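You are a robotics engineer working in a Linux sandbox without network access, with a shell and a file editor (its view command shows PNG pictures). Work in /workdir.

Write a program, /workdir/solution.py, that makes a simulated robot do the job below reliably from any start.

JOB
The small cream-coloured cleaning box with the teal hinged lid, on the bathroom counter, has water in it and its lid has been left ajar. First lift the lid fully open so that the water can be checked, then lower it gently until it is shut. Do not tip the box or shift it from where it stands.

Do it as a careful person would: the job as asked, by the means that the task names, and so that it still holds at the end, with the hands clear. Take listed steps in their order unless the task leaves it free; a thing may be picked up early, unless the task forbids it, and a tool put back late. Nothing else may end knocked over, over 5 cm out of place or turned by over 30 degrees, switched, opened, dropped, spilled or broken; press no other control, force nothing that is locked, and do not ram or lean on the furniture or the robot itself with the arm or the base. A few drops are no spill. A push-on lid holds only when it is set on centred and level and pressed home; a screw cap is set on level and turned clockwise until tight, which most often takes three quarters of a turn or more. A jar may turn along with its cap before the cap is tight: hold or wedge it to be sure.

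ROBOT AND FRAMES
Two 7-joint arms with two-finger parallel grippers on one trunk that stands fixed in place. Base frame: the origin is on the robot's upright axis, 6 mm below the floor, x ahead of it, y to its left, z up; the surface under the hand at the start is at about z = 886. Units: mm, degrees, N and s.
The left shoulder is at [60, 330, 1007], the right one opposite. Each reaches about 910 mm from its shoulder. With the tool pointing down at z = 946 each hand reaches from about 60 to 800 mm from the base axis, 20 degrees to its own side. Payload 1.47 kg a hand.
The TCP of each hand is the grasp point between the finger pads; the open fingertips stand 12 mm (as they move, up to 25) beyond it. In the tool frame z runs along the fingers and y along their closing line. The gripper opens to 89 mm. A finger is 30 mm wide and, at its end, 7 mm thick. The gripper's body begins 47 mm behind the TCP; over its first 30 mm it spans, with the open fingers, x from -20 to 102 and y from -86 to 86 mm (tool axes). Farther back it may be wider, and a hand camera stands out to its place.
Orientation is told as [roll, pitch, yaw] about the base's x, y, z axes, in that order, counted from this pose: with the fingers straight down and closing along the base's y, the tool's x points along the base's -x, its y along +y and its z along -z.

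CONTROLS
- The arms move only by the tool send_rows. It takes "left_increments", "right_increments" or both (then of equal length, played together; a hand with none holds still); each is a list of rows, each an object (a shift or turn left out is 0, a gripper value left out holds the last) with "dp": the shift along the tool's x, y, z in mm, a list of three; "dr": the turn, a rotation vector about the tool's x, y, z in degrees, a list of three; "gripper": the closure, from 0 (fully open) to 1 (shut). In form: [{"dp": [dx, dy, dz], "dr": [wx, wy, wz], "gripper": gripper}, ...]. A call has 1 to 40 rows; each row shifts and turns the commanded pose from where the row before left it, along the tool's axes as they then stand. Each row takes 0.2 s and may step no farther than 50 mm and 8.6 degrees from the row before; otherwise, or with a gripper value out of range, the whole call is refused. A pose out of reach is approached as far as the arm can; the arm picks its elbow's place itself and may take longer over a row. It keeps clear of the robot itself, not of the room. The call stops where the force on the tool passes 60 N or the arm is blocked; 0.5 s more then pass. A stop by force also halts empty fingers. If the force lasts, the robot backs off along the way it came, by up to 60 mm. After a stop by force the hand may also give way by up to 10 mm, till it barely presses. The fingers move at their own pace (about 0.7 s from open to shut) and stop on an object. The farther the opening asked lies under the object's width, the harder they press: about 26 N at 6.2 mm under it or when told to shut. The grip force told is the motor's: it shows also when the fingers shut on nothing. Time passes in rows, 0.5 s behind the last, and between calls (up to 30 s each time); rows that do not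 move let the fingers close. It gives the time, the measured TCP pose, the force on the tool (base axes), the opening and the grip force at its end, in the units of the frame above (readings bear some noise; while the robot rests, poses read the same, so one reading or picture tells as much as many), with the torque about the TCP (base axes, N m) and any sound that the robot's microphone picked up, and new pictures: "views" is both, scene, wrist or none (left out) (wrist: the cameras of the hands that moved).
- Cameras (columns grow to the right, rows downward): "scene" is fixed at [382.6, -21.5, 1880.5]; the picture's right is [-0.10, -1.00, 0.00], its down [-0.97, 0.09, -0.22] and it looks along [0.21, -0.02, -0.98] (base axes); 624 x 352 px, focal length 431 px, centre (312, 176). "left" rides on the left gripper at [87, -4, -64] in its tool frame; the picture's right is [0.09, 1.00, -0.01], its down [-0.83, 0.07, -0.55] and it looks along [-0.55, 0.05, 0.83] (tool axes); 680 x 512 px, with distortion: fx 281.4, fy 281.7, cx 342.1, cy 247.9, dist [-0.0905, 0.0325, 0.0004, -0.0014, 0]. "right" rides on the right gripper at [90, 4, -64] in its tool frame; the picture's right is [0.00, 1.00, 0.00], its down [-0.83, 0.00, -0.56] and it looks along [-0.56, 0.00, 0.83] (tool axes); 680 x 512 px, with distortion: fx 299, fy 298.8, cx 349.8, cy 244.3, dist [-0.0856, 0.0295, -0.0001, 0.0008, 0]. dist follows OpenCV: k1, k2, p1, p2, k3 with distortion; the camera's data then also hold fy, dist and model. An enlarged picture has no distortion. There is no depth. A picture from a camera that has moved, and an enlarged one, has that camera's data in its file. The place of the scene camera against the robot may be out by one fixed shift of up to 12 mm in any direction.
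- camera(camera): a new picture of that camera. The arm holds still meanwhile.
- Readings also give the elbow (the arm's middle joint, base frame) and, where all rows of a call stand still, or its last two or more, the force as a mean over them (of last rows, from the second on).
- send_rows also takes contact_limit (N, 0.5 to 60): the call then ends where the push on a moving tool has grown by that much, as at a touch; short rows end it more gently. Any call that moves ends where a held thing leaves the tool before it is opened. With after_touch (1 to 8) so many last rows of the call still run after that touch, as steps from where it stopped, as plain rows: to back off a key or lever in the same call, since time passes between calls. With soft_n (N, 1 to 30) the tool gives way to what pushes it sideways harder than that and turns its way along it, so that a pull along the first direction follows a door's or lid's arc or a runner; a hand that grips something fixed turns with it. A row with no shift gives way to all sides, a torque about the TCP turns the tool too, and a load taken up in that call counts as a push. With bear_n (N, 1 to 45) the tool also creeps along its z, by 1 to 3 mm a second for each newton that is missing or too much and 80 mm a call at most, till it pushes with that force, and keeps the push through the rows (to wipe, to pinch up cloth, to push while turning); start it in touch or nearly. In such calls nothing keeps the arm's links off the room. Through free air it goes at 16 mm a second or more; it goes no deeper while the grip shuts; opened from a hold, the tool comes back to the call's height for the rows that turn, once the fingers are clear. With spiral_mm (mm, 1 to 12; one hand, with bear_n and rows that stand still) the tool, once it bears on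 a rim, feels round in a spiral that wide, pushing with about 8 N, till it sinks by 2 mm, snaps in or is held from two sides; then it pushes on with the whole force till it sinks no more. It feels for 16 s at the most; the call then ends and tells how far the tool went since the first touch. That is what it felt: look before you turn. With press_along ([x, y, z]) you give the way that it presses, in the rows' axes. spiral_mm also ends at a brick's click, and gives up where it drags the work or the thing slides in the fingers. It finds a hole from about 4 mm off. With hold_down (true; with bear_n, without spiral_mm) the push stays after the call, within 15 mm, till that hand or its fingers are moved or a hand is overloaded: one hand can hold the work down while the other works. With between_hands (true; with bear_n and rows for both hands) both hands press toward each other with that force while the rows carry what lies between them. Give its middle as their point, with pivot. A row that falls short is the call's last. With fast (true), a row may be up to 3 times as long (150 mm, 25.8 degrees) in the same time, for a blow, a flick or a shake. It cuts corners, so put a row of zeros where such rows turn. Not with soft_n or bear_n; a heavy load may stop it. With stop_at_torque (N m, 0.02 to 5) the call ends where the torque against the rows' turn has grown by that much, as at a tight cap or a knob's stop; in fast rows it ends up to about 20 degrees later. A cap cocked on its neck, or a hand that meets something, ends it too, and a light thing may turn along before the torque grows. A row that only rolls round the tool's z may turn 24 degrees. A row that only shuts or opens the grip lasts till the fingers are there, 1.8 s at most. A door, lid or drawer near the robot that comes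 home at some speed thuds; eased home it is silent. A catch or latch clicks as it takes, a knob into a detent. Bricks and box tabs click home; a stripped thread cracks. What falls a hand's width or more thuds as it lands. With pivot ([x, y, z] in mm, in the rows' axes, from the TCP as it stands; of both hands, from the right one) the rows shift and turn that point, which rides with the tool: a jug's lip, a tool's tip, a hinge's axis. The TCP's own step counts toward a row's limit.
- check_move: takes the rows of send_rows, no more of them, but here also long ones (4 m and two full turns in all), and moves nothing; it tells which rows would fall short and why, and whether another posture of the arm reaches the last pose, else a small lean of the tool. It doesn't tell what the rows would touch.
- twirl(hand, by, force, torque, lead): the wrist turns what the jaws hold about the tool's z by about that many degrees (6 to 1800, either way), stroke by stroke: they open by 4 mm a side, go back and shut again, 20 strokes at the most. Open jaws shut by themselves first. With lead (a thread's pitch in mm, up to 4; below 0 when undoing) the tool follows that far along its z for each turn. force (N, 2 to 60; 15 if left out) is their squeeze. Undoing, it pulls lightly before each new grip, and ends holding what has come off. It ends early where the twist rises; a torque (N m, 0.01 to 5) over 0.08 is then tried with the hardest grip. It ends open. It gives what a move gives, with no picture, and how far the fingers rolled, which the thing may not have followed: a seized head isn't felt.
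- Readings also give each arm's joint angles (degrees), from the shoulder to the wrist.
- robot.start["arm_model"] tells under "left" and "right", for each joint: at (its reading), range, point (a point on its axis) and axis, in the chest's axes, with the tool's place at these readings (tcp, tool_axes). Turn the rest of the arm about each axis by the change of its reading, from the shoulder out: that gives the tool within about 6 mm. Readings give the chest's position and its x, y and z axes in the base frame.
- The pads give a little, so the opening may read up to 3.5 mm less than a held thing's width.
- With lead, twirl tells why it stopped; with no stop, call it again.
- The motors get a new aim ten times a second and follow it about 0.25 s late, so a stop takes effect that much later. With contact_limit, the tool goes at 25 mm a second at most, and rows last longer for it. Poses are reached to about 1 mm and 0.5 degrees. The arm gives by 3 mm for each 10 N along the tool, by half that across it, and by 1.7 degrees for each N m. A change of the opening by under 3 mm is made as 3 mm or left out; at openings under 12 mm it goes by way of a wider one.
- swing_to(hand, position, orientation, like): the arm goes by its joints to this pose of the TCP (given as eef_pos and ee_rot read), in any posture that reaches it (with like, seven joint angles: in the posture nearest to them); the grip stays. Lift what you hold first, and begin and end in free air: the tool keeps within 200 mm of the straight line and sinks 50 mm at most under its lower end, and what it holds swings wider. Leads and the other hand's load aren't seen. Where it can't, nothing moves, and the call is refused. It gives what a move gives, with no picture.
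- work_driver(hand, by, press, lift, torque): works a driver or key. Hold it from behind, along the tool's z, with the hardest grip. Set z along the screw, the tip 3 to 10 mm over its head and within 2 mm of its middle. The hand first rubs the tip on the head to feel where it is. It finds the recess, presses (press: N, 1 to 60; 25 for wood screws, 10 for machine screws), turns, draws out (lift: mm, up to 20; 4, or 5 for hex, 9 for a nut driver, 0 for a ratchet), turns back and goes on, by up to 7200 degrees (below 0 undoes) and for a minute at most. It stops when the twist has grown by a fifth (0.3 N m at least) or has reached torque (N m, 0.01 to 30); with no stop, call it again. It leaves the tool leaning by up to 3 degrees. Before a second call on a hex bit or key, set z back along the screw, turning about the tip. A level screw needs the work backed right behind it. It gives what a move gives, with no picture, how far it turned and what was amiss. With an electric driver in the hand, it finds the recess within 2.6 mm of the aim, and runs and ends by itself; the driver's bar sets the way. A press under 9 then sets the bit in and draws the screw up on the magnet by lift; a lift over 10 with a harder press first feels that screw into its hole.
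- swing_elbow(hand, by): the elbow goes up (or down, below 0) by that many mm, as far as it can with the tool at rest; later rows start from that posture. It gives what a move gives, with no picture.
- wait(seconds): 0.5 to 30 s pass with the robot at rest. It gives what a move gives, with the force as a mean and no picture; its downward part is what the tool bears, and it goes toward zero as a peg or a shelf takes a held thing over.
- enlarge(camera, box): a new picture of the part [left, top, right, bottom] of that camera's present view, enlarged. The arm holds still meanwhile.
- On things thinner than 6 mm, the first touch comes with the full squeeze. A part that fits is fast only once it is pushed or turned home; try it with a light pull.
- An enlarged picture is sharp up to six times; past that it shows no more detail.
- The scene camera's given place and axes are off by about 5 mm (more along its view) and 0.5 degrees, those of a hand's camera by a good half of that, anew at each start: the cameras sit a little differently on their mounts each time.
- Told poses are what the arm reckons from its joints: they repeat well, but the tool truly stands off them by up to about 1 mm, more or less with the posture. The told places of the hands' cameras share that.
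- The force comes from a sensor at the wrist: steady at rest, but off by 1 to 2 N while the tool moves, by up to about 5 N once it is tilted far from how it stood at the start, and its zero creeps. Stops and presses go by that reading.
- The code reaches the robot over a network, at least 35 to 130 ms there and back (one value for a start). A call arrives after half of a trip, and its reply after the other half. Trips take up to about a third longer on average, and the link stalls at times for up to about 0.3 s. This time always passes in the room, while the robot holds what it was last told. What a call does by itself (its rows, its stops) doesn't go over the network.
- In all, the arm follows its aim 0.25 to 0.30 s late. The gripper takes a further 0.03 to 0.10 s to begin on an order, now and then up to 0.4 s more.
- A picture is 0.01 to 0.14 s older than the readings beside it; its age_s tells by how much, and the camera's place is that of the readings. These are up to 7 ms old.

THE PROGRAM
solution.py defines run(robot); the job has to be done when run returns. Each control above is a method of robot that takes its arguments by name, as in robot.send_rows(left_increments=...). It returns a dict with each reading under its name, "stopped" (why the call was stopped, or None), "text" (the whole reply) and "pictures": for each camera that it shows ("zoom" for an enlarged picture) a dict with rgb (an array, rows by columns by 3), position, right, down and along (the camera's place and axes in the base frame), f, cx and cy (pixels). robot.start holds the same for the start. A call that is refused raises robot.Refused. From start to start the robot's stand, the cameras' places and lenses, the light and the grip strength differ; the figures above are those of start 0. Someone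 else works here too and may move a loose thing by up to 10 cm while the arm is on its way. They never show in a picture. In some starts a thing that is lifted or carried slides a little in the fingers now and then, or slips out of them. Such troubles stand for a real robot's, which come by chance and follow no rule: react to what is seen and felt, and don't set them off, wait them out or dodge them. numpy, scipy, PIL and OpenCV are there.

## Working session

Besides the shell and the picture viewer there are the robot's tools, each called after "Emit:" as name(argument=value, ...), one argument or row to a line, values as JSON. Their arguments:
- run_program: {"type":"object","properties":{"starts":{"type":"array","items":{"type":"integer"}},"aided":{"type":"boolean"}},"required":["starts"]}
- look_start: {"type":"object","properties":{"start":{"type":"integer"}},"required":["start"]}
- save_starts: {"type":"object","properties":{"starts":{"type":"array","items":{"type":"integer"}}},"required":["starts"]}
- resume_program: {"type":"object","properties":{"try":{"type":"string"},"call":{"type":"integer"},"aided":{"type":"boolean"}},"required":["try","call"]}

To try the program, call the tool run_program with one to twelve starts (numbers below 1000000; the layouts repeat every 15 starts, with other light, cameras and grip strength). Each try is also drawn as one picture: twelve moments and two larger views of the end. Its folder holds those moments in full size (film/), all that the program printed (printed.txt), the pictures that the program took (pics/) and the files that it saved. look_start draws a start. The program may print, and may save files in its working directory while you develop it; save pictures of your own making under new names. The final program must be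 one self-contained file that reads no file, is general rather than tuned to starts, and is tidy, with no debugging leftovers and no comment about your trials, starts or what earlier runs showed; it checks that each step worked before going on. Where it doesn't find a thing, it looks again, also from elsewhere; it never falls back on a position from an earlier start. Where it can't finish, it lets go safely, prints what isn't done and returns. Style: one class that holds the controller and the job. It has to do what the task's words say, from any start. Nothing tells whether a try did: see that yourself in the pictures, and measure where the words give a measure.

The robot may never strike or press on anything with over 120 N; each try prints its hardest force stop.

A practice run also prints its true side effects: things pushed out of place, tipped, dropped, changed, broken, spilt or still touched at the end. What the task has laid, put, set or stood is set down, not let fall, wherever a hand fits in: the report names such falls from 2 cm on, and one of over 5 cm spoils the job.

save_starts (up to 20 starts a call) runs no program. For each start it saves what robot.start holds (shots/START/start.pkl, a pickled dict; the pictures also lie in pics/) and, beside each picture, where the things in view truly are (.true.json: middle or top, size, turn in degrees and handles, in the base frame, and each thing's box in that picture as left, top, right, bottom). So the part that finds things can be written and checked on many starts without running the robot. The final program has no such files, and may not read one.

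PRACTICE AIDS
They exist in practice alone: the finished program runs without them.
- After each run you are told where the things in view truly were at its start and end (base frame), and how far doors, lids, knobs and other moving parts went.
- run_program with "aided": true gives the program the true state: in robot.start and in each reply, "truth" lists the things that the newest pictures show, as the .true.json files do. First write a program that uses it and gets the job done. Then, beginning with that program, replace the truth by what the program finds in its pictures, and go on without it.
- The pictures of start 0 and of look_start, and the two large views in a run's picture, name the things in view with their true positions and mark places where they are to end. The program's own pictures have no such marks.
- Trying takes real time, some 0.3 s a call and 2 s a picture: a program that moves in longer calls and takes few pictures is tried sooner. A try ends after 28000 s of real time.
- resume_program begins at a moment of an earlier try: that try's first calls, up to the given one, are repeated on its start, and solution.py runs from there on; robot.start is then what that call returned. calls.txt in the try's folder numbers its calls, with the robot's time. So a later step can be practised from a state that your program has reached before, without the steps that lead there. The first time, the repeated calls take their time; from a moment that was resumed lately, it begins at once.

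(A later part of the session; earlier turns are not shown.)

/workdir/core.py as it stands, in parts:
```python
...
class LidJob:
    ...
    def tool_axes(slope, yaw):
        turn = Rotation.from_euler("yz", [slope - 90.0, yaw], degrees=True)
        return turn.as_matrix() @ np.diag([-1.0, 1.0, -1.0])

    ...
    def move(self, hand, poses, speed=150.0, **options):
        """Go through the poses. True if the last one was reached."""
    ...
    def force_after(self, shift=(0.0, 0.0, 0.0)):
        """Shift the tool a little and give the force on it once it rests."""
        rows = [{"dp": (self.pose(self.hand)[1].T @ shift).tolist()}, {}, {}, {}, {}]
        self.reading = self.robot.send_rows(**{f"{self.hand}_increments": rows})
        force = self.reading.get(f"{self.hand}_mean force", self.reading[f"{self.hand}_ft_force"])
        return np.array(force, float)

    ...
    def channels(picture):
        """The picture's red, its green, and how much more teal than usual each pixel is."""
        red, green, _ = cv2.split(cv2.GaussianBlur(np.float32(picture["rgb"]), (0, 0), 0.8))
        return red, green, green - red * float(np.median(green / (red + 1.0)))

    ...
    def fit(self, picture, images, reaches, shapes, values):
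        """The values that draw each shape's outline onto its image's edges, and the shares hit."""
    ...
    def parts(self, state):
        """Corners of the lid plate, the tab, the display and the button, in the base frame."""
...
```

```bash
cd /workdir && wc -l core.py && cat core.py
```

```text
505 core.py
"""Lift the lid of the cleaning box fully open, then ease it shut.

The box is found by fitting the outlines of its lid, tab, display and button to a
picture. The lid stays where it is put, so it is steered with the shut fingertips
instead of being gripped: that way the hand cannot drag the box along. Both ends
of the lid's travel are felt for in tiny steps and then confirmed by camera.

Box frame: origin in the middle of the hinge, x toward the back, y along the
hinge, z up. A box state is [x, y, z, yaw, lid angle]. Units: mm, degrees, N, s.
"""
import cv2
import numpy as np
from scipy.ndimage import map_coordinates
from scipy.optimize import least_squares
from scipy.spatial.transform import Rotation


class LidJob:
    # Parts of the lid: spans out from the hinge, along the hinge and through the lid.
    PLATE = ((0.3, 120.4), (-98.7, 98.7), (-2.5, 1.2))
    TAB = ((120.4, 132.8), (-24.3, 24.3), (-4.9, -0.4))
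    TAB_END, UNDERSIDE, TOPSIDE = 135.0, -5.0, 1.0
    FULLY_OPEN = 98.0
    # Marks on the control panel, in the box frame.
    DISPLAY = ((-161.2, -137.7), (5.1, 55.1), (-66.3,))
    BUTTON, BUTTON_RADIUS, BUTTON_HEIGHT = (-150.5, -54.6, -63.4), 10.3, 3.4

    # The end of an open finger, in the tool frame.
    OPEN_FINGER = ((-16.3, 13.6), (45.5, 53.0), (-4.0, 13.0))
    # Shut fingers: how far they stand beyond the TCP, and half their width.
    FINGER_TIP, FINGER_HALF = 25.0, 15.0
    # How steeply the fingers point below the horizontal to steer the lid, and to seat it.
    SLOPE, SEATING_SLOPE = 45.0, 60.0
    # The viewpoint: x and z of the TCP in the box frame, and the fingers' slope.
    VIEW = (-190.0, 210.0, 68.0)
    # The push that stops a move before the box can slide, and what each attempt may add to it.
    GUARD, ALLOWANCES = 2.0, (0.0, 0.5, 1.0, 1.5)
    SIDE = {"left": 1.0, "right": -1.0}

    def __init__(self, robot):
        self.robot = robot
        self.reading = robot.start
        self.hand = None
        self.box = None
        self.scale = 1.0
        self.camera_error = np.zeros(3)
        self.far_slope = self.SLOPE
        self.hinge_drag = 0.0
        self.allowance = 0.0
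        self.at_lid = False

    # ------------------------------------------------------------------ the job

    def run(self):
        left_to_do = "the lid has been neither opened fully nor shut"
        try:
            self.find_box(self.robot.start["pictures"].values())
            self.survey()
            self.work_lid(self.lift_lid, self.FULLY_OPEN, tolerance=3.0)
            left_to_do = "the lid has been opened fully but is not shut"
            self.reading = self.robot.wait(seconds=2.0)  # the water lies open to view
            self.work_lid(self.lower_lid, 0.0, tolerance=1.5)
            print("Done: the lid was opened fully and is now shut.")
        except (RuntimeError, self.robot.Refused) as trouble:
            print(f"Not done: {left_to_do} ({trouble}).")
        try:
            self.let_go()
            if self.hand:
                self.park(self.hand)
        except (RuntimeError, self.robot.Refused) as trouble:
            print(f"The hand could not be drawn back all the way ({trouble}).")

    def work_lid(self, stroke, goal, tolerance):
        """Repeat a stroke until both touch and camera put the lid at the goal angle."""
        for self.allowance in self.ALLOWANCES:
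            self.fit_slope_to_reach()
            felt = stroke()
            self.let_go()
            self.survey()
            if felt and abs(self.box[4] - goal) < tolerance:
                self.box[4] = goal
                return
        raise RuntimeError(f"it stands at {self.box[4]:.0f} degrees")

    def lift_lid(self):
        """Reach under the tab and push the lid up. True if its end stop was felt."""
        first = min(self.box[4] - 4.0, self.FULLY_OPEN - 8.0)
        place, axes = self.lifting_pose(first)
        under = place + np.interp(first, [0.0, 16.0], [0.0, 14.0]) * axes[:, 0], axes
        midway = max(first, self.FULLY_OPEN - 18.0)
        if not (self.approach(under) and self.glide([under, (place, axes)])
                and self.glide(self.arc(self.lifting_pose, first, midway), load=2.5)):
            return False

        # Easing off the lid shows how much of the push is only the hinge's drag.
        loaded = self.force_after()
        if not self.glide([self.lifting_pose(midway - 2.0)], load=2.5):
            return False
        free = self.force_after()
        self.hinge_drag = max(self.hinge_drag, (free - loaded) @ self.lid_normal(midway))

        last_arc = self.arc(self.lifting_pose, midway - 2.0, self.FULLY_OPEN - 5.0)
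        return self.glide(last_arc, 10.0, self.hinge_drag) and self.feel_end_stop(free)

    def feel_end_stop(self, free):
        """Creep on until the push, counted from the `free` reading, is more than drag."""
        onward = self.lid_normal(self.FULLY_OPEN)
        threshold = 1.3 * self.hinge_drag + self.allowance + 1.0
        for _ in range(32):
            if (free - self.force_after(0.6 * onward)) @ onward > threshold:
                return True
        return False

    def lower_lid(self):
        """Reach over the tab and bring the lid down slowly. True if its seat was felt."""
        first = self.box[4] + 4.5
        place, axes = self.lowering_pose(first)
        over = place + [0.0, 0.0, 14.0], axes
        nearly = min(first, 12.0)
        if not (self.approach(over) and self.glide([over, (place, axes)])
                and self.glide(self.arc(self.lowering_pose, first, nearly), load=3.0)
                and self.glide(self.arc(self.lowering_pose, nearly, 4.0), 10.0, self.hinge_drag)):
            return False
        place, axes = self.lowering_pose(0.0)
        self.glide([(place - [0.0, 0.0, 9.0], axes)], 2.5, self.hinge_drag)
        return bool(self.reading["stopped"])

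    def approach(self, pose):
        """Stop short of a pose and, if the box is still where it was, shut the fingers."""
        if not self.move(self.hand, [self.drawn_back(pose, 50.0)], speed=100.0):
            return False
        if not self.still_in_place():
            return False
        self.set_fingers(shut=True)
        self.at_lid = True
        return True

    def let_go(self):
        """Slide the fingers lengthwise away from the lid."""
        if self.at_lid:
            self.move(self.hand, [self.drawn_back(self.pose(self.hand), 50.0)], speed=40.0)
            self.at_lid = False

    # ------------------------------------------------- where the fingers belong

    @staticmethod
    def yawed(yaw):
        return Rotation.from_euler("z", yaw, degrees=True).as_matrix()

    @staticmethod
    def lid_axes(angle):
        """Columns: out from the hinge, along it and up through the lid, in the box frame."""
        c, s = np.cos(np.radians(angle)), np.sin(np.radians(angle))
        return np.array([[-c, 0.0, s], [0.0, 1.0, 0.0], [s, 0.0, c]])

    @staticmethod
    def tool_axes(slope, yaw):
        turn = Rotation.from_euler("yz", [slope - 90.0, yaw], degrees=True)
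        return turn.as_matrix() @ np.diag([-1.0, 1.0, -1.0])

    @staticmethod
    def drawn_back(pose, by):
        return pose[0] - by * pose[1][:, 2], pose[1]

    @staticmethod
    def arc(pose_at, first, last):
        count = max(1, int(np.ceil(abs(last - first) / 2.0)))
        return [pose_at(angle) for angle in np.linspace(first, last, count + 1)[1:]]

    def lid_normal(self, angle):
        return self.yawed(self.box[3]) @ self.lid_axes(angle)[:, 2]

    def finger_pose(self, angle, face, overlap, heading, slope, edge):
        """Pose with one edge of the fingertips lying `overlap` beyond the tab's end."""
        corner = self.scale * self.lid_axes(angle) @ [self.TAB_END, 0.0, face]
        corner -= overlap * self.lid_axes(heading)[:, 0]
        axes = self.tool_axes(slope, self.box[3])
        place = self.box[:3] + self.yawed(self.box[3]) @ corner
        return place - axes @ [edge, 0.0, self.FINGER_TIP], axes

    def lifting_pose(self, angle):
        """The tab rides on the fingers until the lid is steeper; then their tips push it."""
        overlap = np.interp(angle, [5.0, 19.0], [9.0, 25.0])
        slope = np.interp(angle, [50.0, 76.0], [self.SLOPE, self.far_slope])
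        return self.finger_pose(angle, self.UNDERSIDE, overlap, max(angle, slope), slope,
                                -self.FINGER_HALF)

    def lowering_pose(self, angle):
        """The fingers draw the tab along until the lid is flatter; then their tips press it.

        While the lid is steep they slide outward over the tab, so that they cannot wedge.
        They finish at the tab's very end, where they turn the lid most slowly.
        """
        overlap = np.interp(angle, [12.0, 34.0, 78.0, 104.0], [5.0, 15.0, 13.0, 20.0])
        slope = np.interp(angle, [12.0, 44.0, 76.0], [self.SEATING_SLOPE, self.SLOPE, self.far_slope])
        return self.finger_pose(angle, self.TOPSIDE, overlap, min(angle, slope), slope,
                                self.FINGER_HALF)

    def fit_slope_to_reach(self):
        """Take the steepest slope at which the arm easily reaches behind the open lid."""
        for self.far_slope in np.arange(self.SLOPE, 24.0, -3.0):
            place, axes = self.lowering_pose(self.FULLY_OPEN + 4.5)
            rows = self.rows(self.hand, [(place + [10.0, 0.0, 20.0], axes)], 2000.0, 180.0)
            reply = self.robot.check_move(**{f"{self.hand}_increments": rows})
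            if "fall short" not in reply["text"]:
                return
        raise RuntimeError("the box is out of reach")

    # ------------------------------------------------------------- arm control

    def pose(self, hand):
        turn = Rotation.from_euler("xyz", self.reading[f"{hand}_ee_rot"], degrees=True)
        place = np.array(self.reading[f"{hand}_eef_pos"], float)
        return place, turn.as_matrix() @ self.tool_axes(90.0, 0.0)

    def rows(self, hand, poses, step, turn):
        """Rows that lead through the poses, none longer than `step` and `turn`."""
        place, axes = self.pose(hand)
        rows = []
        for goal, goal_axes in poses:
            spin = Rotation.from_matrix(axes.T @ goal_axes).as_rotvec(degrees=True)
            size = max(np.linalg.norm(goal - place) / step, np.linalg.norm(spin) / turn)
            count = max(1, int(np.ceil(size)))
            for _ in range(count):
                rows.append({"dp": (axes.T @ (goal - place) / count).tolist(),
                             "dr": (spin / count).tolist()})
                axes = axes @ Rotation.from_rotvec(spin / count, degrees=True).as_matrix()
            place = goal
        return rows

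    def move(self, hand, poses, speed=150.0, **options):
        """Go through the poses. True if the last one was reached."""
        rows = self.rows(hand, poses, 0.2 * speed, 6.0)
        for first in range(0, len(rows), 40):
            part = {f"{hand}_increments": rows[first:first + 40]}
            self.reading = self.robot.send_rows(**part, **options)
            if self.reading["stopped"]:
                return False
        return np.linalg.norm(self.pose(hand)[0] - poses[-1][0]) < 6.0

    def glide(self, poses, speed=25.0, load=0.0):
        """Move at the lid, stopping at any push well beyond the load that it may put up."""
        return self.move(self.hand, poses, speed, contact_limit=self.GUARD + self.allowance + load)

    def park(self, hand):
        side = self.SIDE[hand]
        rest = np.array([320.0, 330.0 * side, 1260.0]), self.tool_axes(80.0, 0.0)
        if not self.move(hand, [rest]) and self.reading["stopped"]:
            raise RuntimeError(f"the {hand} arm is blocked")

    def set_fingers(self, shut):
        rows = [{"gripper": float(shut)}]
        self.reading = self.robot.send_rows(**{f"{self.hand}_increments": rows})
        width = self.reading[f"{self.hand}_width"]
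        if width > 6.0 if shut else width < 83.0:
            raise RuntimeError("the fingers are blocked")

    def force_after(self, shift=(0.0, 0.0, 0.0)):
        """Shift the tool a little and give the force on it once it rests."""
        rows = [{"dp": (self.pose(self.hand)[1].T @ shift).tolist()}, {}, {}, {}, {}]
        self.reading = self.robot.send_rows(**{f"{self.hand}_increments": rows})
        force = self.reading.get(f"{self.hand}_mean force", self.reading[f"{self.hand}_ft_force"])
        return np.array(force, float)

    # --------------------------------------------------------- finding the box

    def find_box(self, pictures=()):
        """Place the box roughly, looking around if need be, and give it to the nearer hand."""
        self.box = self.sight(pictures, least=0.4)
        lookouts = [(hand, y, yaw) for y, yaw in ((120.0, -10.0), (330.0, -15.0), (330.0, 25.0))
                    for hand in self.SIDE]
        while self.box is None:
            if not lookouts:
                raise RuntimeError("the box was not found")
            hand, y, yaw = lookouts.pop(0)
            side = self.SIDE[hand]
            self.move(hand, [(np.array([430.0, y * side, 1250.0]), self.tool_axes(75.0, yaw * side))])
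            self.box = self.sight([self.picture(hand), self.picture("scene")], least=0.4)
            self.park(hand)
        self.hand, idle = ("left", "right") if self.box[1] > 0.0 else ("right", "left")
        self.camera_error = np.zeros(3)
        self.park(idle)

    def survey(self):
        """Measure the box from two sides, which gives its size as well as its place."""
        for aside, higher in ((65.0, 0.0), (65.0, 0.0), (50.0, 50.0), (60.0, -25.0), (80.0, 80.0)):
            views = [self.look(side * aside, higher) for side in (1.0, -1.0)]
            if None in views:
                self.park(self.hand)
                self.find_box()
                continue
            states, eyes = (np.array(column) for column in zip(*views))
            sightlines = states[:, :3] - eyes
            self.box = states[1].copy()
            scale = self.measured_scale(eyes, sightlines)
            states[:, :3] = eyes + scale / self.scale * sightlines
            if np.ptp(states, axis=0).max() < 4.5 and abs(scale - 1.0) < 0.12:
                self.box, self.scale = states.mean(axis=0), scale
                return
        raise RuntimeError("no two views of the box agree")

    def measured_scale(self, eyes, sightlines):
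        """The box's size against the model's, from where the two sightlines meet."""
        if 30.0 < self.box[4] < 55.0:  # a lid seen edge-on shows too little
            return self.scale
        parallax = sightlines[1] - sightlines[0]
        scale = self.scale * (eyes[0] - eyes[1]) @ parallax / (parallax @ parallax)
        return scale if abs(scale - 1.0) > 0.025 else 1.0  # less is only measuring error

    def look(self, aside, higher):
        """The box state that the hand sees from the viewpoint and its camera's place, or None."""
        x, z, slope = self.VIEW
        offset = [x, aside * self.SIDE[self.hand], z + higher]
        place = self.box[:3] + self.yawed(self.box[3]) @ offset
        self.move(self.hand, [(place, self.tool_axes(slope, self.box[3]))], speed=120.0)
        if self.reading["stopped"]:
            raise RuntimeError("the arm is blocked")
        picture = self.hand_picture()
        state = self.sight([picture], least=0.45)
        return None if state is None else (state, picture["position"])

    def still_in_place(self):
        """Whether the two plainest parts of the box show where they are taken to be."""
        def slid(by):  # freely along the counter, but hardly up or down
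            return [part + [by[0], by[1], 3.0 * np.tanh(by[2] / 3.0)] for part in self.parts(self.box)]

        shift, shares = self.match(self.hand_picture(), slid, np.zeros(3))
        return np.linalg.norm(shift[:2]) < 8.0 and sum(sorted(shares)[-2:]) > 0.85

    def hand_picture(self):
        """A picture past the open fingers, whose tips tell where the camera really sits."""
        self.set_fingers(shut=False)
        picture = self.picture(self.hand)
        place, axes = self.pose(self.hand)
        ends = [self.corners(self.OPEN_FINGER) * [1.0, side, 1.0] for side in (1.0, -1.0)]
        dark = -30.0 * np.log(self.channels(picture)[1] + 10.0)
        shift, shares = self.fit(picture, (dark, dark), (20.0, 12.0, 6.0, 3.0, 3.0),
                                 lambda by: [place + (end + by) @ axes.T for end in ends], np.zeros(3))
        if min(shares) > 0.45 and np.linalg.norm(shift) < 12.0:
            self.camera_error = shift
        return dict(picture, position=picture["position"] - axes @ self.camera_error)

    def picture(self, camera):
        return self.robot.camera(camera=camera)["pictures"][camera]

    # ------------------------------------------------------------------- vision

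    @staticmethod
    def channels(picture):
        """The picture's red, its green, and how much more teal than usual each pixel is."""
        red, green, _ = cv2.split(cv2.GaussianBlur(np.float32(picture["rgb"]), (0, 0), 0.8))
        return red, green, green - red * float(np.median(green / (red + 1.0)))

    def sight(self, pictures, least):
        """The box state that fits one of the pictures best, if at least that well."""
        best = None
        for picture in pictures:
            for guess in self.guesses(picture):
                state, shares = self.match(picture, self.parts, guess)
                quality = np.dot(shares, [0.4, 0.2, 0.25, 0.15])
                if quality > least:
                    best, least = state, quality
        return best

    def guesses(self, picture):
        """Rough box states, each from a glowing patch and a teal spot beside it."""
        _, green, teal = self.channels(picture)
        window = np.ones((15, 15))
        glow = np.minimum(2.0 * teal, cv2.morphologyEx(green, cv2.MORPH_TOPHAT, window))
        digits = cv2.dilate((glow > 0.45 * glow.max()).astype(np.uint8), np.ones((5, 13)))
        displays = self.blobs(digits, np.maximum(glow, 0.0) ** 2)[:4]
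        spots = [spot for level in (12.0, 30.0) for spot in self.blobs(teal > level, teal)[:30]]
        display = self.scale * self.corners(self.DISPLAY).mean(axis=0)
        spacing = display[1] - self.scale * self.BUTTON[1]
        found = []
        for toward_display in self.rays(picture, displays):
            for toward_spot in self.rays(picture, spots):
                if max(toward_display[2], toward_spot[2]) > -0.1:
                    continue
                across = toward_spot / toward_spot[2] - toward_display / toward_display[2]
                drop = spacing / max(np.linalg.norm(across), 1e-6)
                yaw = np.degrees(np.arctan2(-across[0], across[1]))
                place = picture["position"] - drop * toward_display / toward_display[2]
                if abs(yaw) < 50.0 and 830.0 < place[2] < 1030.0 and drop > 40.0:
                    hinge = place - self.yawed(yaw) @ display
                    states = [np.array([*hinge, yaw, angle]) for angle in range(0, 101, 2)]
                    scores = [self.lid_contrast(picture, teal, state) for state in states]
                    found.append((max(scores), states[int(np.argmax(scores))]))
        return [state for _, state in sorted(found, key=lambda item: -item[0])[:3]]

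    @staticmethod
    def blobs(mask, weight):
        """Centres of the mask's patches, the weightiest first."""
        count, labels, stats, centres = cv2.connectedComponentsWithStats(mask.astype(np.uint8))
        mass = np.bincount(labels.ravel(), weight.ravel(), count)
        return [centres[i] + 0.5 for i in np.argsort(-mass) if i and stats[i, cv2.CC_STAT_AREA] > 15]

    def lid_contrast(self, picture, teal, state):
        """How much more teal the picture is just inside the lid's outline than just outside."""
        total = 0.0
        for part in self.parts(state)[:2]:
            _, pixels, normals = self.outline(picture, part)
            profile = self.profiles(teal, pixels, normals, np.array([-5.0, -3.0, -1.0, 3.0, 5.0]))
            step = profile[:, :3].max(axis=1) - np.maximum(profile[:, 3:].mean(axis=1), 0.0)
            total += np.clip(step, 0.0, 25.0).mean()
        return total

    def match(self, picture, shapes, values):
        """Fit the parts of the box, as `shapes(values)` places them, to a picture."""
        red, _, teal = self.channels(picture)
        depth = (shapes(values)[2][0] - picture["position"]) @ picture["along"]
        per_mm = picture["f"] / max(depth, 150.0)
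        # The display is a dark patch once its digits are wiped out.
        stroke = int(7.0 * per_mm) | 1
        dark = -0.5 * cv2.morphologyEx(red, cv2.MORPH_OPEN, np.ones((stroke, stroke)))
        reaches = np.maximum(2.5, per_mm * np.array([5.0, 4.0, 3.0, 2.0, 2.0]))
        return self.fit(picture, (teal, teal, dark, teal), reaches, shapes, values)

    def fit(self, picture, images, reaches, shapes, values):
        """The values that draw each shape's outline onto its image's edges, and the shares hit."""
        for reach in reaches:
            edges = [self.edges(picture, image, part, reach)
                     for image, part in zip(images, shapes(values))]

            def misses(trial):
                return [((self.project(picture, mix @ part) - found) * normals).sum(axis=1) * clear
                        for part, (mix, found, normals, clear) in zip(shapes(trial), edges)]

            values = least_squares(lambda trial: np.concatenate(misses(trial)), values,
                                   loss="cauchy", f_scale=0.25 * reach, max_nfev=15).x
        hits = [edge[3] & (np.abs(miss) < 1.5) for edge, miss in zip(edges, misses(values))]
        return values, [hit.mean() for hit in hits]

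    def edges(self, picture, image, part, reach):
        """For points along a part's outline, the picture's strongest edge within reach."""
        mix, pixels, normals = self.outline(picture, part)
        offsets = np.linspace(-reach, reach, 41)
        fall = (self.profiles(image, pixels, normals, offsets - 1.0)
                - self.profiles(image, pixels, normals, offsets + 1.0))
        best = offsets[fall.argmax(axis=1)]
        inside = np.all((pixels > reach) & (pixels < np.array(image.shape[::-1]) - reach), axis=1)
        clear = inside & (fall.max(axis=1) > 5.0) & (np.abs(best) < reach)
        return mix, pixels + best[:, None] * normals, normals, clear

    def outline(self, picture, part):
        """Points round a convex part: as mixes of its corners, in pixels, and their normals."""
        flat = self.project(picture, part)
        ring = cv2.convexHull(flat.astype(np.float32), returnPoints=False)[:, 0]
        following = np.roll(ring, -1)
        sides = flat[following] - flat[ring]
        lengths = np.linalg.norm(sides, axis=1) + 1e-9
        ends = np.cumsum(lengths)
        count = int(np.clip(ends[-1] / 4.0, 12, 200))
        along = (np.arange(count) + 0.5) * ends[-1] / count
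        side = np.searchsorted(ends, along)
        rest = ((ends[side] - along) / lengths[side])[:, None]
        unit = np.eye(len(part))
        mix = rest * unit[ring[side]] + (1.0 - rest) * unit[following[side]]
        normals = sides[side, ::-1] * [1.0, -1.0] / lengths[side, None]
        return mix, self.project(picture, mix @ part), normals

    @staticmethod
    def profiles(image, pixels, normals, offsets):
        at = pixels[:, None] - 0.5 + offsets[:, None] * normals[:, None]
        return map_coordinates(image, [at[..., 1], at[..., 0]], order=1, mode="nearest")

    @staticmethod
    def corners(spans):
        return np.array([[a, b, c] for a in spans[0] for b in spans[1] for c in spans[2]])

    def parts(self, state):
        """Corners of the lid plate, the tab, the display and the button, in the base frame."""
        lid, turn = self.lid_axes(state[4]).T, self.yawed(state[3]).T
        round_twice = np.linspace(0.0, 4.0 * np.pi, 32, endpoint=False)
        button = np.column_stack([self.BUTTON_RADIUS * np.cos(round_twice),
                                  self.BUTTON_RADIUS * np.sin(round_twice),
                                  self.BUTTON_HEIGHT * np.repeat([-0.5, 0.5], 16)])
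        shapes = (self.corners(self.PLATE) @ lid, self.corners(self.TAB) @ lid,
                  self.corners(self.DISPLAY), button + self.BUTTON)
        return [self.scale * shape @ turn + state[:3] for shape in shapes]

    @staticmethod
    def lens(picture):
        """A camera's axes (as rows), its matrix and its distortion."""
        axes = np.array([picture["right"], picture["down"], picture["along"]], float)
        matrix = np.array([[picture["f"], 0.0, picture["cx"]],
                           [0.0, picture.get("fy", picture["f"]), picture["cy"]], [0.0, 0.0, 1.0]])
        return axes, matrix, np.array(picture.get("dist", np.zeros(5)), float)

    def project(self, picture, points):
        axes, matrix, distortion = self.lens(picture)
        seen = (points - picture["position"]) @ axes.T
        seen[:, 2] = np.maximum(seen[:, 2], 20.0)
        return cv2.projectPoints(seen, np.zeros(3), np.zeros(3), matrix, distortion)[0][:, 0]

    def rays(self, picture, pixels):
        if not pixels:
            return []
        axes, matrix, distortion = self.lens(picture)
        flat = cv2.undistortPoints(np.array(pixels)[:, None], matrix, distortion)[:, 0]
        return flat @ axes[:2] + axes[2]


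def run(robot):
    LidJob(robot).run()
```

```bash
cd /workdir && cat dev.py && cat sumlog.sh && ls runs | tail -20 && bash sumlog.sh 019 | cut -c1-260 | head -80
```

```text
import pickle
np.set_printoptions(suppress=True, precision=1, linewidth=200)
class Dev(LidJob):
    n=0; T=None; log=[]
    def say(s,*a): open('log.txt','a').write(' '.join(map(str,a))+'\n')
    def truth(s,r):
        for l in r.get('truth') or []:
            if l['name']=='ultrasonic cleaner lid':
                s.T=np.array([*l['pivot'],np.degrees(np.arctan2(-l['axis'][0],l['axis'][1])),l['now']])
    def err(s,b): return b if b is None or s.T is None else b-s.T
    def picture(s,c):
        r=s.robot.camera(camera=c); s.truth(r); p=r['pictures'][c]; s.n+=1
        pickle.dump(dict(p,T=s.T,axes=s.pose(s.hand)[1] if s.hand else None,tcp=s.pose(s.hand)[0] if s.hand else None),open(f'v{s.n}.pkl','wb')); return p
    def fit(s,*a):
        r=super().fit(*a); s.last=(r[0],np.round(np.array(r[1])*100))
        if len(r[1])==4: s.q.append(round(float(np.dot(r[1],[.4,.2,.25,.15])),2))
        else: s.say('  fing',*s.last)
        return r
    def sight(s,*a,**k):
        s.q=[]; b=super().sight(*a,**k); s.say('sight',s.n,max(s.q,default=0),b,'err',s.err(b)); return b
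    def still_in_place(s):
        ok=super().still_in_place(); s.say('INPLACE',ok,*s.last); return ok
    def survey(s):
        super().survey(); s.say('SURVEY',s.err(s.box),'scale',round(s.scale,4),'slope',s.far_slope,s.hand,s.reading['clock'])
    def move(s,hand,poses,*a,**k):
        ok=super().move(hand,poses,*a,**k)
        if a[:1]==(2.5,): s.say('SEAT',(s.reading['stopped'] or '')[:18],s.pose(hand)[0]-poses[-1][0],s.reading[hand+'_joint angles'])
        elif not ok: s.say('MOVE FAILED',s.reading['stopped'],s.pose(hand)[0]-poses[-1][0],s.reading[hand+'_joint angles'],s.reading[hand+'_ft_force'])
        else: s.say('  mv',s.reading['clock'],s.pose(hand)[0]-poses[-1][0],s.reading[hand+'_joint angles'],s.reading[hand+'_elbow'],s.reading[hand+'_ft_force'])
        s.odd(); return ok
    def odd(s):
        for l in s.reading['text'].split('\n'):
            if not l.startswith(('left','right','chest','clock')): 
                s.say('TEXT',s.reading['clock'],len(s.log),s.pose(s.hand)[0],s.reading[s.hand+'_ft_force'],l[:90])
                if 'heard' in l and s.T is not None: s.truth(s.robot.camera(camera=s.hand)); s.say('   angle',s.T[4])
    def force_after(s,*a):
        f=super().force_after(*a); s.log.append((f,s.pose(s.hand)[0])); s.odd(); return f
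    def feel_end_stop(s,free):
        s.log=[]; p=s.pose(s.hand)[0]; ok=super().feel_end_stop(free); d=s.lid_normal(98); th=s.hinge_drag
        s.say('FEEL',ok,round(th,2),np.array([(free-f)@d for f,_ in s.log]),'went',round((s.log[-1][1]-p)@d,1))
        if s.T is not None:
            r=s.robot.camera(camera=s.hand)
            s.say('TRUE',[(x.get('now'),x.get('pivot'),x.get('tilt'),x.get('foot_top_z')) for x in r['truth'] if x['name'] in('ultrasonic cleaner','ultrasonic cleaner lid')])
        return ok
def run(robot):
    d=Dev(robot); d.truth(robot.start); a=d.T; d.run(); d.say('END',d.T-a if a is not None else '')
for d in runs/$1_start*; do echo "== $d"; grep -v "^  mv\|^  fing\|^sight\|^TRUE" $d/log.txt | sed 's/stopped in row \([0-9]*\).*tool got/stop\1/' | grep -v "^TEXT.*stopped in row" | cut -c1-170; echo "q: $(grep ^sight $d/log.txt | cut -d' ' -f3 | tr '\n' ' ')"; done
014_start6
015_start0
015_start1
016_start1
016_start11
016_start3
016_start5
016_start6
016_start9
017_start11
018_start6
019_start47
019_start48
019_start49
019_start53
019_start55
019_start57
019_start58
019_start59
020_start57
== runs/019_start47
SURVEY [ 2.2  0.3  4.  -0.1 -0.6] scale 1.0 slope 45.0 left 9.2
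INPLACE True [-2.5  0.1 -3.7] [24. 48. 86. 70.]
FEEL True 0.0 [ 0.1  0.   0.4  0.3  0.2 -0.2 -0.2  0.1  0.1  0.   0.   0.1  0.9  4.4] went 8.4
SURVEY [ 2.7  0.4  2.8 -0.1 -0.5] scale 1.0 slope 45.0 left 64.8
INPLACE True [-2.6  0.2 -0.6] [56. 99.  0.  0.]
SEAT stopped in row 25  [0.  0.1 7.6] [111.8, 14.1, -84.1, 114.9, -2.4, 38.1, -146.1]
SURVEY [ 1.7  0.3  4.4 -0.1 -0.4] scale 1.0 slope 45.0 left 106.3
END [  0.   0.   0.   0. -25.]
q: 0.92 0.91 0.89 0.93 0.91 0.9 0.93 
== runs/019_start48
MOVE FAILED None [ -0.7 -11.8  -0.2] [49.2, 39.9, -31.0, 24.0, 9.6, 99.7, -149.6] [0.3, -0.4, 0.2]
SURVEY [ 1.2  0.7  2.4 -0.3 -0.5] scale 1.0 slope 45.0 right 9.3
INPLACE True [-2.  -0.8 -1.1] [26. 63. 88. 67.]
FEEL True 0.6 [0.6 0.4 0.3 0.6 0.2 0.4 0.3 0.8 0.6 0.8 0.8 0.4 0.3 0.5 0.4 0.7 4.3] went 9.6
SURVEY [ 1.3  0.6  1.8 -0.3 -1.1] scale 1.0 slope 39.0 right 72.1
INPLACE True [-1.7 -0.3 -1.3] [52. 93.  0.  0.]
SEAT stopped in row 32  [ 1.4 -0.3  6.7] [59.9, 20.2, -31.7, 94.7, -7.1, 42.1, -144.4]
SURVEY [ 0.9  0.5  1.7 -0.3 -0.4] scale 1.0 slope 39.0 right 116.2
END [  0.   0.   0.   0. -25.]
q: 0.95 0.92 0.9 0.94 0.92 0.91 0.88 
== runs/019_start49
SURVEY [ 0.1  0.9  2.1  0.5 -0.1] scale 1.0 slope 45.0 left 10.2
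INPLACE True [-0.   0.3 -1.6] [25. 48. 95. 88.]
FEEL True 0.15 [0.3 0.4 0.2 0.5 0.6 0.4 0.4 0.3 0.4 0.4 0.2 0.4 0.2 0.4 0.4 0.3 2.1] went 10.6
SURVEY [0.8 0.8 0.5 0.5 0. ] scale 1.0 slope 45.0 left 70.6
INPLACE True [-1.4 -1.   0.7] [89. 93.  0.  0.]
SEAT stopped in row 23  [-0.6 -0.2  8.3] [45.3, 6.5, -13.7, 111.8, -22.1, 37.7, -134.5]
SURVEY [0.1 0.2 1.  0.3 0.1] scale 1.0 slope 45.0 left 110.9
END [  0.   0.   0.   0. -25.]
q: 0.89 0.94 0.88 0.93 0.92 0.87 0.92 
== runs/019_start53
SURVEY [-0.2  4.2 -1.3  0.8  0.1] scale 1.0 slope 45.0 left 11.4
INPLACE True [ 1.  -0.4 -0.6] [26. 50. 92. 85.]
FEEL True 0.2 [0.4 0.3 0.6 0.5 0.7 0.3 0.3 0.6 0.5 0.4 0.5 0.4 0.4 0.3 0.1 0.2 0.1 0.2 3.8] went 11.6
SURVEY [ 0.1  4.3 -1.9  0.8 -0.6] scale 1.0 slope 45.0 left 75.1
INPLACE True [-0.7 -2.4  0.2] [49. 97.  0.  0.]
SEAT stopped in row 27  [1.  0.4 8.6] [40.5, 7.3, -10.1, 109.9, -25.6, 41.4, -125.8]
SURVEY [-0.5  3.6 -1.8  0.7  0.3] scale 1.0 slope 45.0 left 117.6
END [  0.   0.   0.   0. -25.]
q: 0.91 0.92 0.92 0.93 0.93 0.87 0.94 
== runs/019_start55
SURVEY [ 1.  -0.2  2.8  0.4 -0.5] scale 1.0 slope 45.0 left 11.4
INPLACE True [-1.1  0.8 -2.3] [28. 49. 94. 91.]
FEEL True 0.12 [0.3 0.2 0.1 0.2 0.4 0.2 0.3 0.2 0.1 0.2 0.3 0.2 0.2 0.1 0.2 2.5] went 10.3
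SURVEY [ 1.3 -0.6  1.6  0.3 -0.8] scale 1.0 slope 45.0 left 68.2
INPLACE True [-1.6  0.5 -0.7] [85. 97.  0.  0.]
SEAT stopped in row 29  [-1.4 -0.5  7. ] [41.5, 6.3, -12.2, 111.1, -23.6, 39.5, -130.8]
SURVEY [ 0.9 -0.6  2.1  0.3 -0.2] scale 1.0 slope 45.0 left 109.9
END [  0.   0.   0.   0. -25.]
q: 0.87 0.9 0.92 0.93 0.94 0.94 0.94 
== runs/019_start57
SURVEY [ 0.4  1.2  1.8  0.3 -0.1] scale 1.0 slope 45.0 left 9.4
INPLACE True [-0.3 -0.3 -1.2] [25. 52. 87. 97.]
FEEL True 1.25 [1.9 1.9 1.4 1.8 1.8 1.9 1.9 2.1 2.  2.  2.  2.  1.9 1.9 1.9 1.9 3.3] went 10.0
SURVEY [ 0.3  1.2  1.5  0.2 -1.1] scale 1.0 slope 45.0 left 69.0
INPLACE True [-1.8 -1.9  0.1] [46. 96.  0.  0.]
SEAT stopped in row 27  [-1.1 -0.1  7.2] [56.8, 5.0, -27.7, 111.5, -21.1, 41.0, -132.3]
SURVEY [ 0.2  1.   1.2  0.2 -0. ] scale 1.0 slope 45.0 left 110.3
END [  0.   0.   0.   0. -25.]
q: 0.86 0.93 0.92 0.9 0.91 0.86 0.9 
== runs/019_start58
SURVEY [ 1.3  1.1  1.7 -0.6 -0.2] scale 1.0 slope 45.0 left 9.5
INPLACE True [-1.5 -1.1 -1.4] [30. 43. 91. 85.]
FEEL True 0.0 [ 0.   0.   0.  -0.1  0.4  0.3  0.2  0.3  0.2  0.2  0.2  0.1  0.3  0.2  2.4] went 8.2
SURVEY [ 1.5  1.3  1.2 -0.6 -1.2] scale 1.0 slope 45.0 left 64.5
INPLACE True [-2.   0.7 -0.7] [49. 88.  0.  0.]
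SEAT stopped in row 30  [0.8 0.3 6.7] [54.9, 0.5, -30.0, 118.0, -24.7, 37.7, -132.8]
SURVEY [ 0.7  0.6  1.5 -0.6 -0.1] scale 1.0 slope 45.0 left 105.9
END [  0.   0.   0.   0. -25.]
q: 0.93 0.93 0.94 0.93 0.91 0.86 0.84 
== runs/019_start59
SURVEY [ 1.  -1.1  1.5 -0.8 -0.2] scale 1.0 slope 45.0 left 10.1
INPLACE True [-0.3  0.5 -1.4] [29. 47. 87. 92.]
FEEL True 0.27 [0.4 0.7 0.6 0.5 0.5 0.6 0.5 0.5 0.4 0.6 0.6 0.5 0.4 0.6 0.5 2.5] went 9.4
SURVEY [ 1.5 -0.7  0.2 -0.7 -0.5] scale 1.0 slope 45.0 left 66.6
INPLACE True [-2.   1.9  0.6] [46. 94.  0.  0.]
SEAT stopped in row 25  [-0.1 -0.7  8.2] [42.0, -0.3, -15.6, 119.5, -26.2, 37.7, -130.1]
SURVEY [ 0.8 -0.9  0.6 -0.7 -0. ] scale 1.0 slope 45.0 left 108.0
END [  0.   0.   0.   0. -25.]
```

```bash
cd /workdir && python - <<'E'
s=open('core.py').read()
s=s.replace("threshold = 1.3 * self.hinge_drag + self.allowance + 1.0","threshold = self.hinge_drag + self.allowance + 1.2")
s=s.replace("""        for _ in range(32):
            if (free - self.force_after(0.6 * onward))""","""        for _ in range(38):
            if (free - self.force_after(0.5 * onward))""")
open('core.py','w').write(s)
E
cp core.py solution.py && python -m py_compile solution.py && (python -m pyflakes solution.py 2>/dev/null; awk '{ if (length($0)>100) print FILENAME": "FNR": "length($0) }' solution.py); grep -n "threshold\|range(38)" solution.py
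```

```text
solution.py: 195: 102
solution.py: 277: 102
solution.py: 325: 103
solution.py: 338: 103
solution.py: 396: 101
108:        threshold = self.hinge_drag + self.allowance + 1.2
109:        for _ in range(38):
110:            if (free - self.force_after(0.5 * onward)) @ onward > threshold:
```

```bash
cd /workdir && python - <<'E'
s=open('core.py').read()
def rep(a,b):
    global s
    assert s.count(a)==1,a
    s=s.replace(a,b)
rep("""        slope = np.interp(angle, [12.0, 44.0, 76.0], [self.SEATING_SLOPE, self.SLOPE, self.far_slope])
""","""        slopes = [self.SEATING_SLOPE, self.SLOPE, self.far_slope]
        slope = np.interp(angle, [12.0, 44.0, 76.0], slopes)
""")
rep("""            self.move(hand, [(np.array([430.0, y * side, 1250.0]), self.tool_axes(75.0, yaw * side))])
""","""            place = np.array([430.0, y * side, 1250.0])
            self.move(hand, [(place, self.tool_axes(75.0, yaw * side))])
""")
rep("""            return [part + [by[0], by[1], 3.0 * np.tanh(by[2] / 3.0)] for part in self.parts(self.box)]
""","""            offset = [by[0], by[1], 3.0 * np.tanh(by[2] / 3.0)]
            return [part + offset for part in self.parts(self.box)]
""")
rep("""        dark = -30.0 * np.log(self.channels(picture)[1] + 10.0)
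        shift, shares = self.fit(picture, (dark, dark), (20.0, 12.0, 6.0, 3.0, 3.0),
                                 lambda by: [place + (end + by) @ axes.T for end in ends], np.zeros(3))
""","""
        def fingers(by):
            return [place + (end + by) @ axes.T for end in ends]

        dark = -30.0 * np.log(self.channels(picture)[1] + 10.0)
        reaches = (20.0, 12.0, 6.0, 3.0, 3.0)
        shift, shares = self.fit(picture, (dark, dark), reaches, fingers, np.zeros(3))
""")
rep("""        return [centres[i] + 0.5 for i in np.argsort(-mass) if i and stats[i, cv2.CC_STAT_AREA] > 15]
""","""        areas = stats[:, cv2.CC_STAT_AREA]
        return [centres[i] + 0.5 for i in np.argsort(-mass) if i and areas[i] > 15]
""")
open('core.py','w').write(s)
E
cp core.py solution.py && python -m py_compile solution.py && awk '{ if (length($0)>100) print FILENAME": "FNR": "length($0) }' solution.py; wc -l solution.py
```

```text
513 solution.py
```

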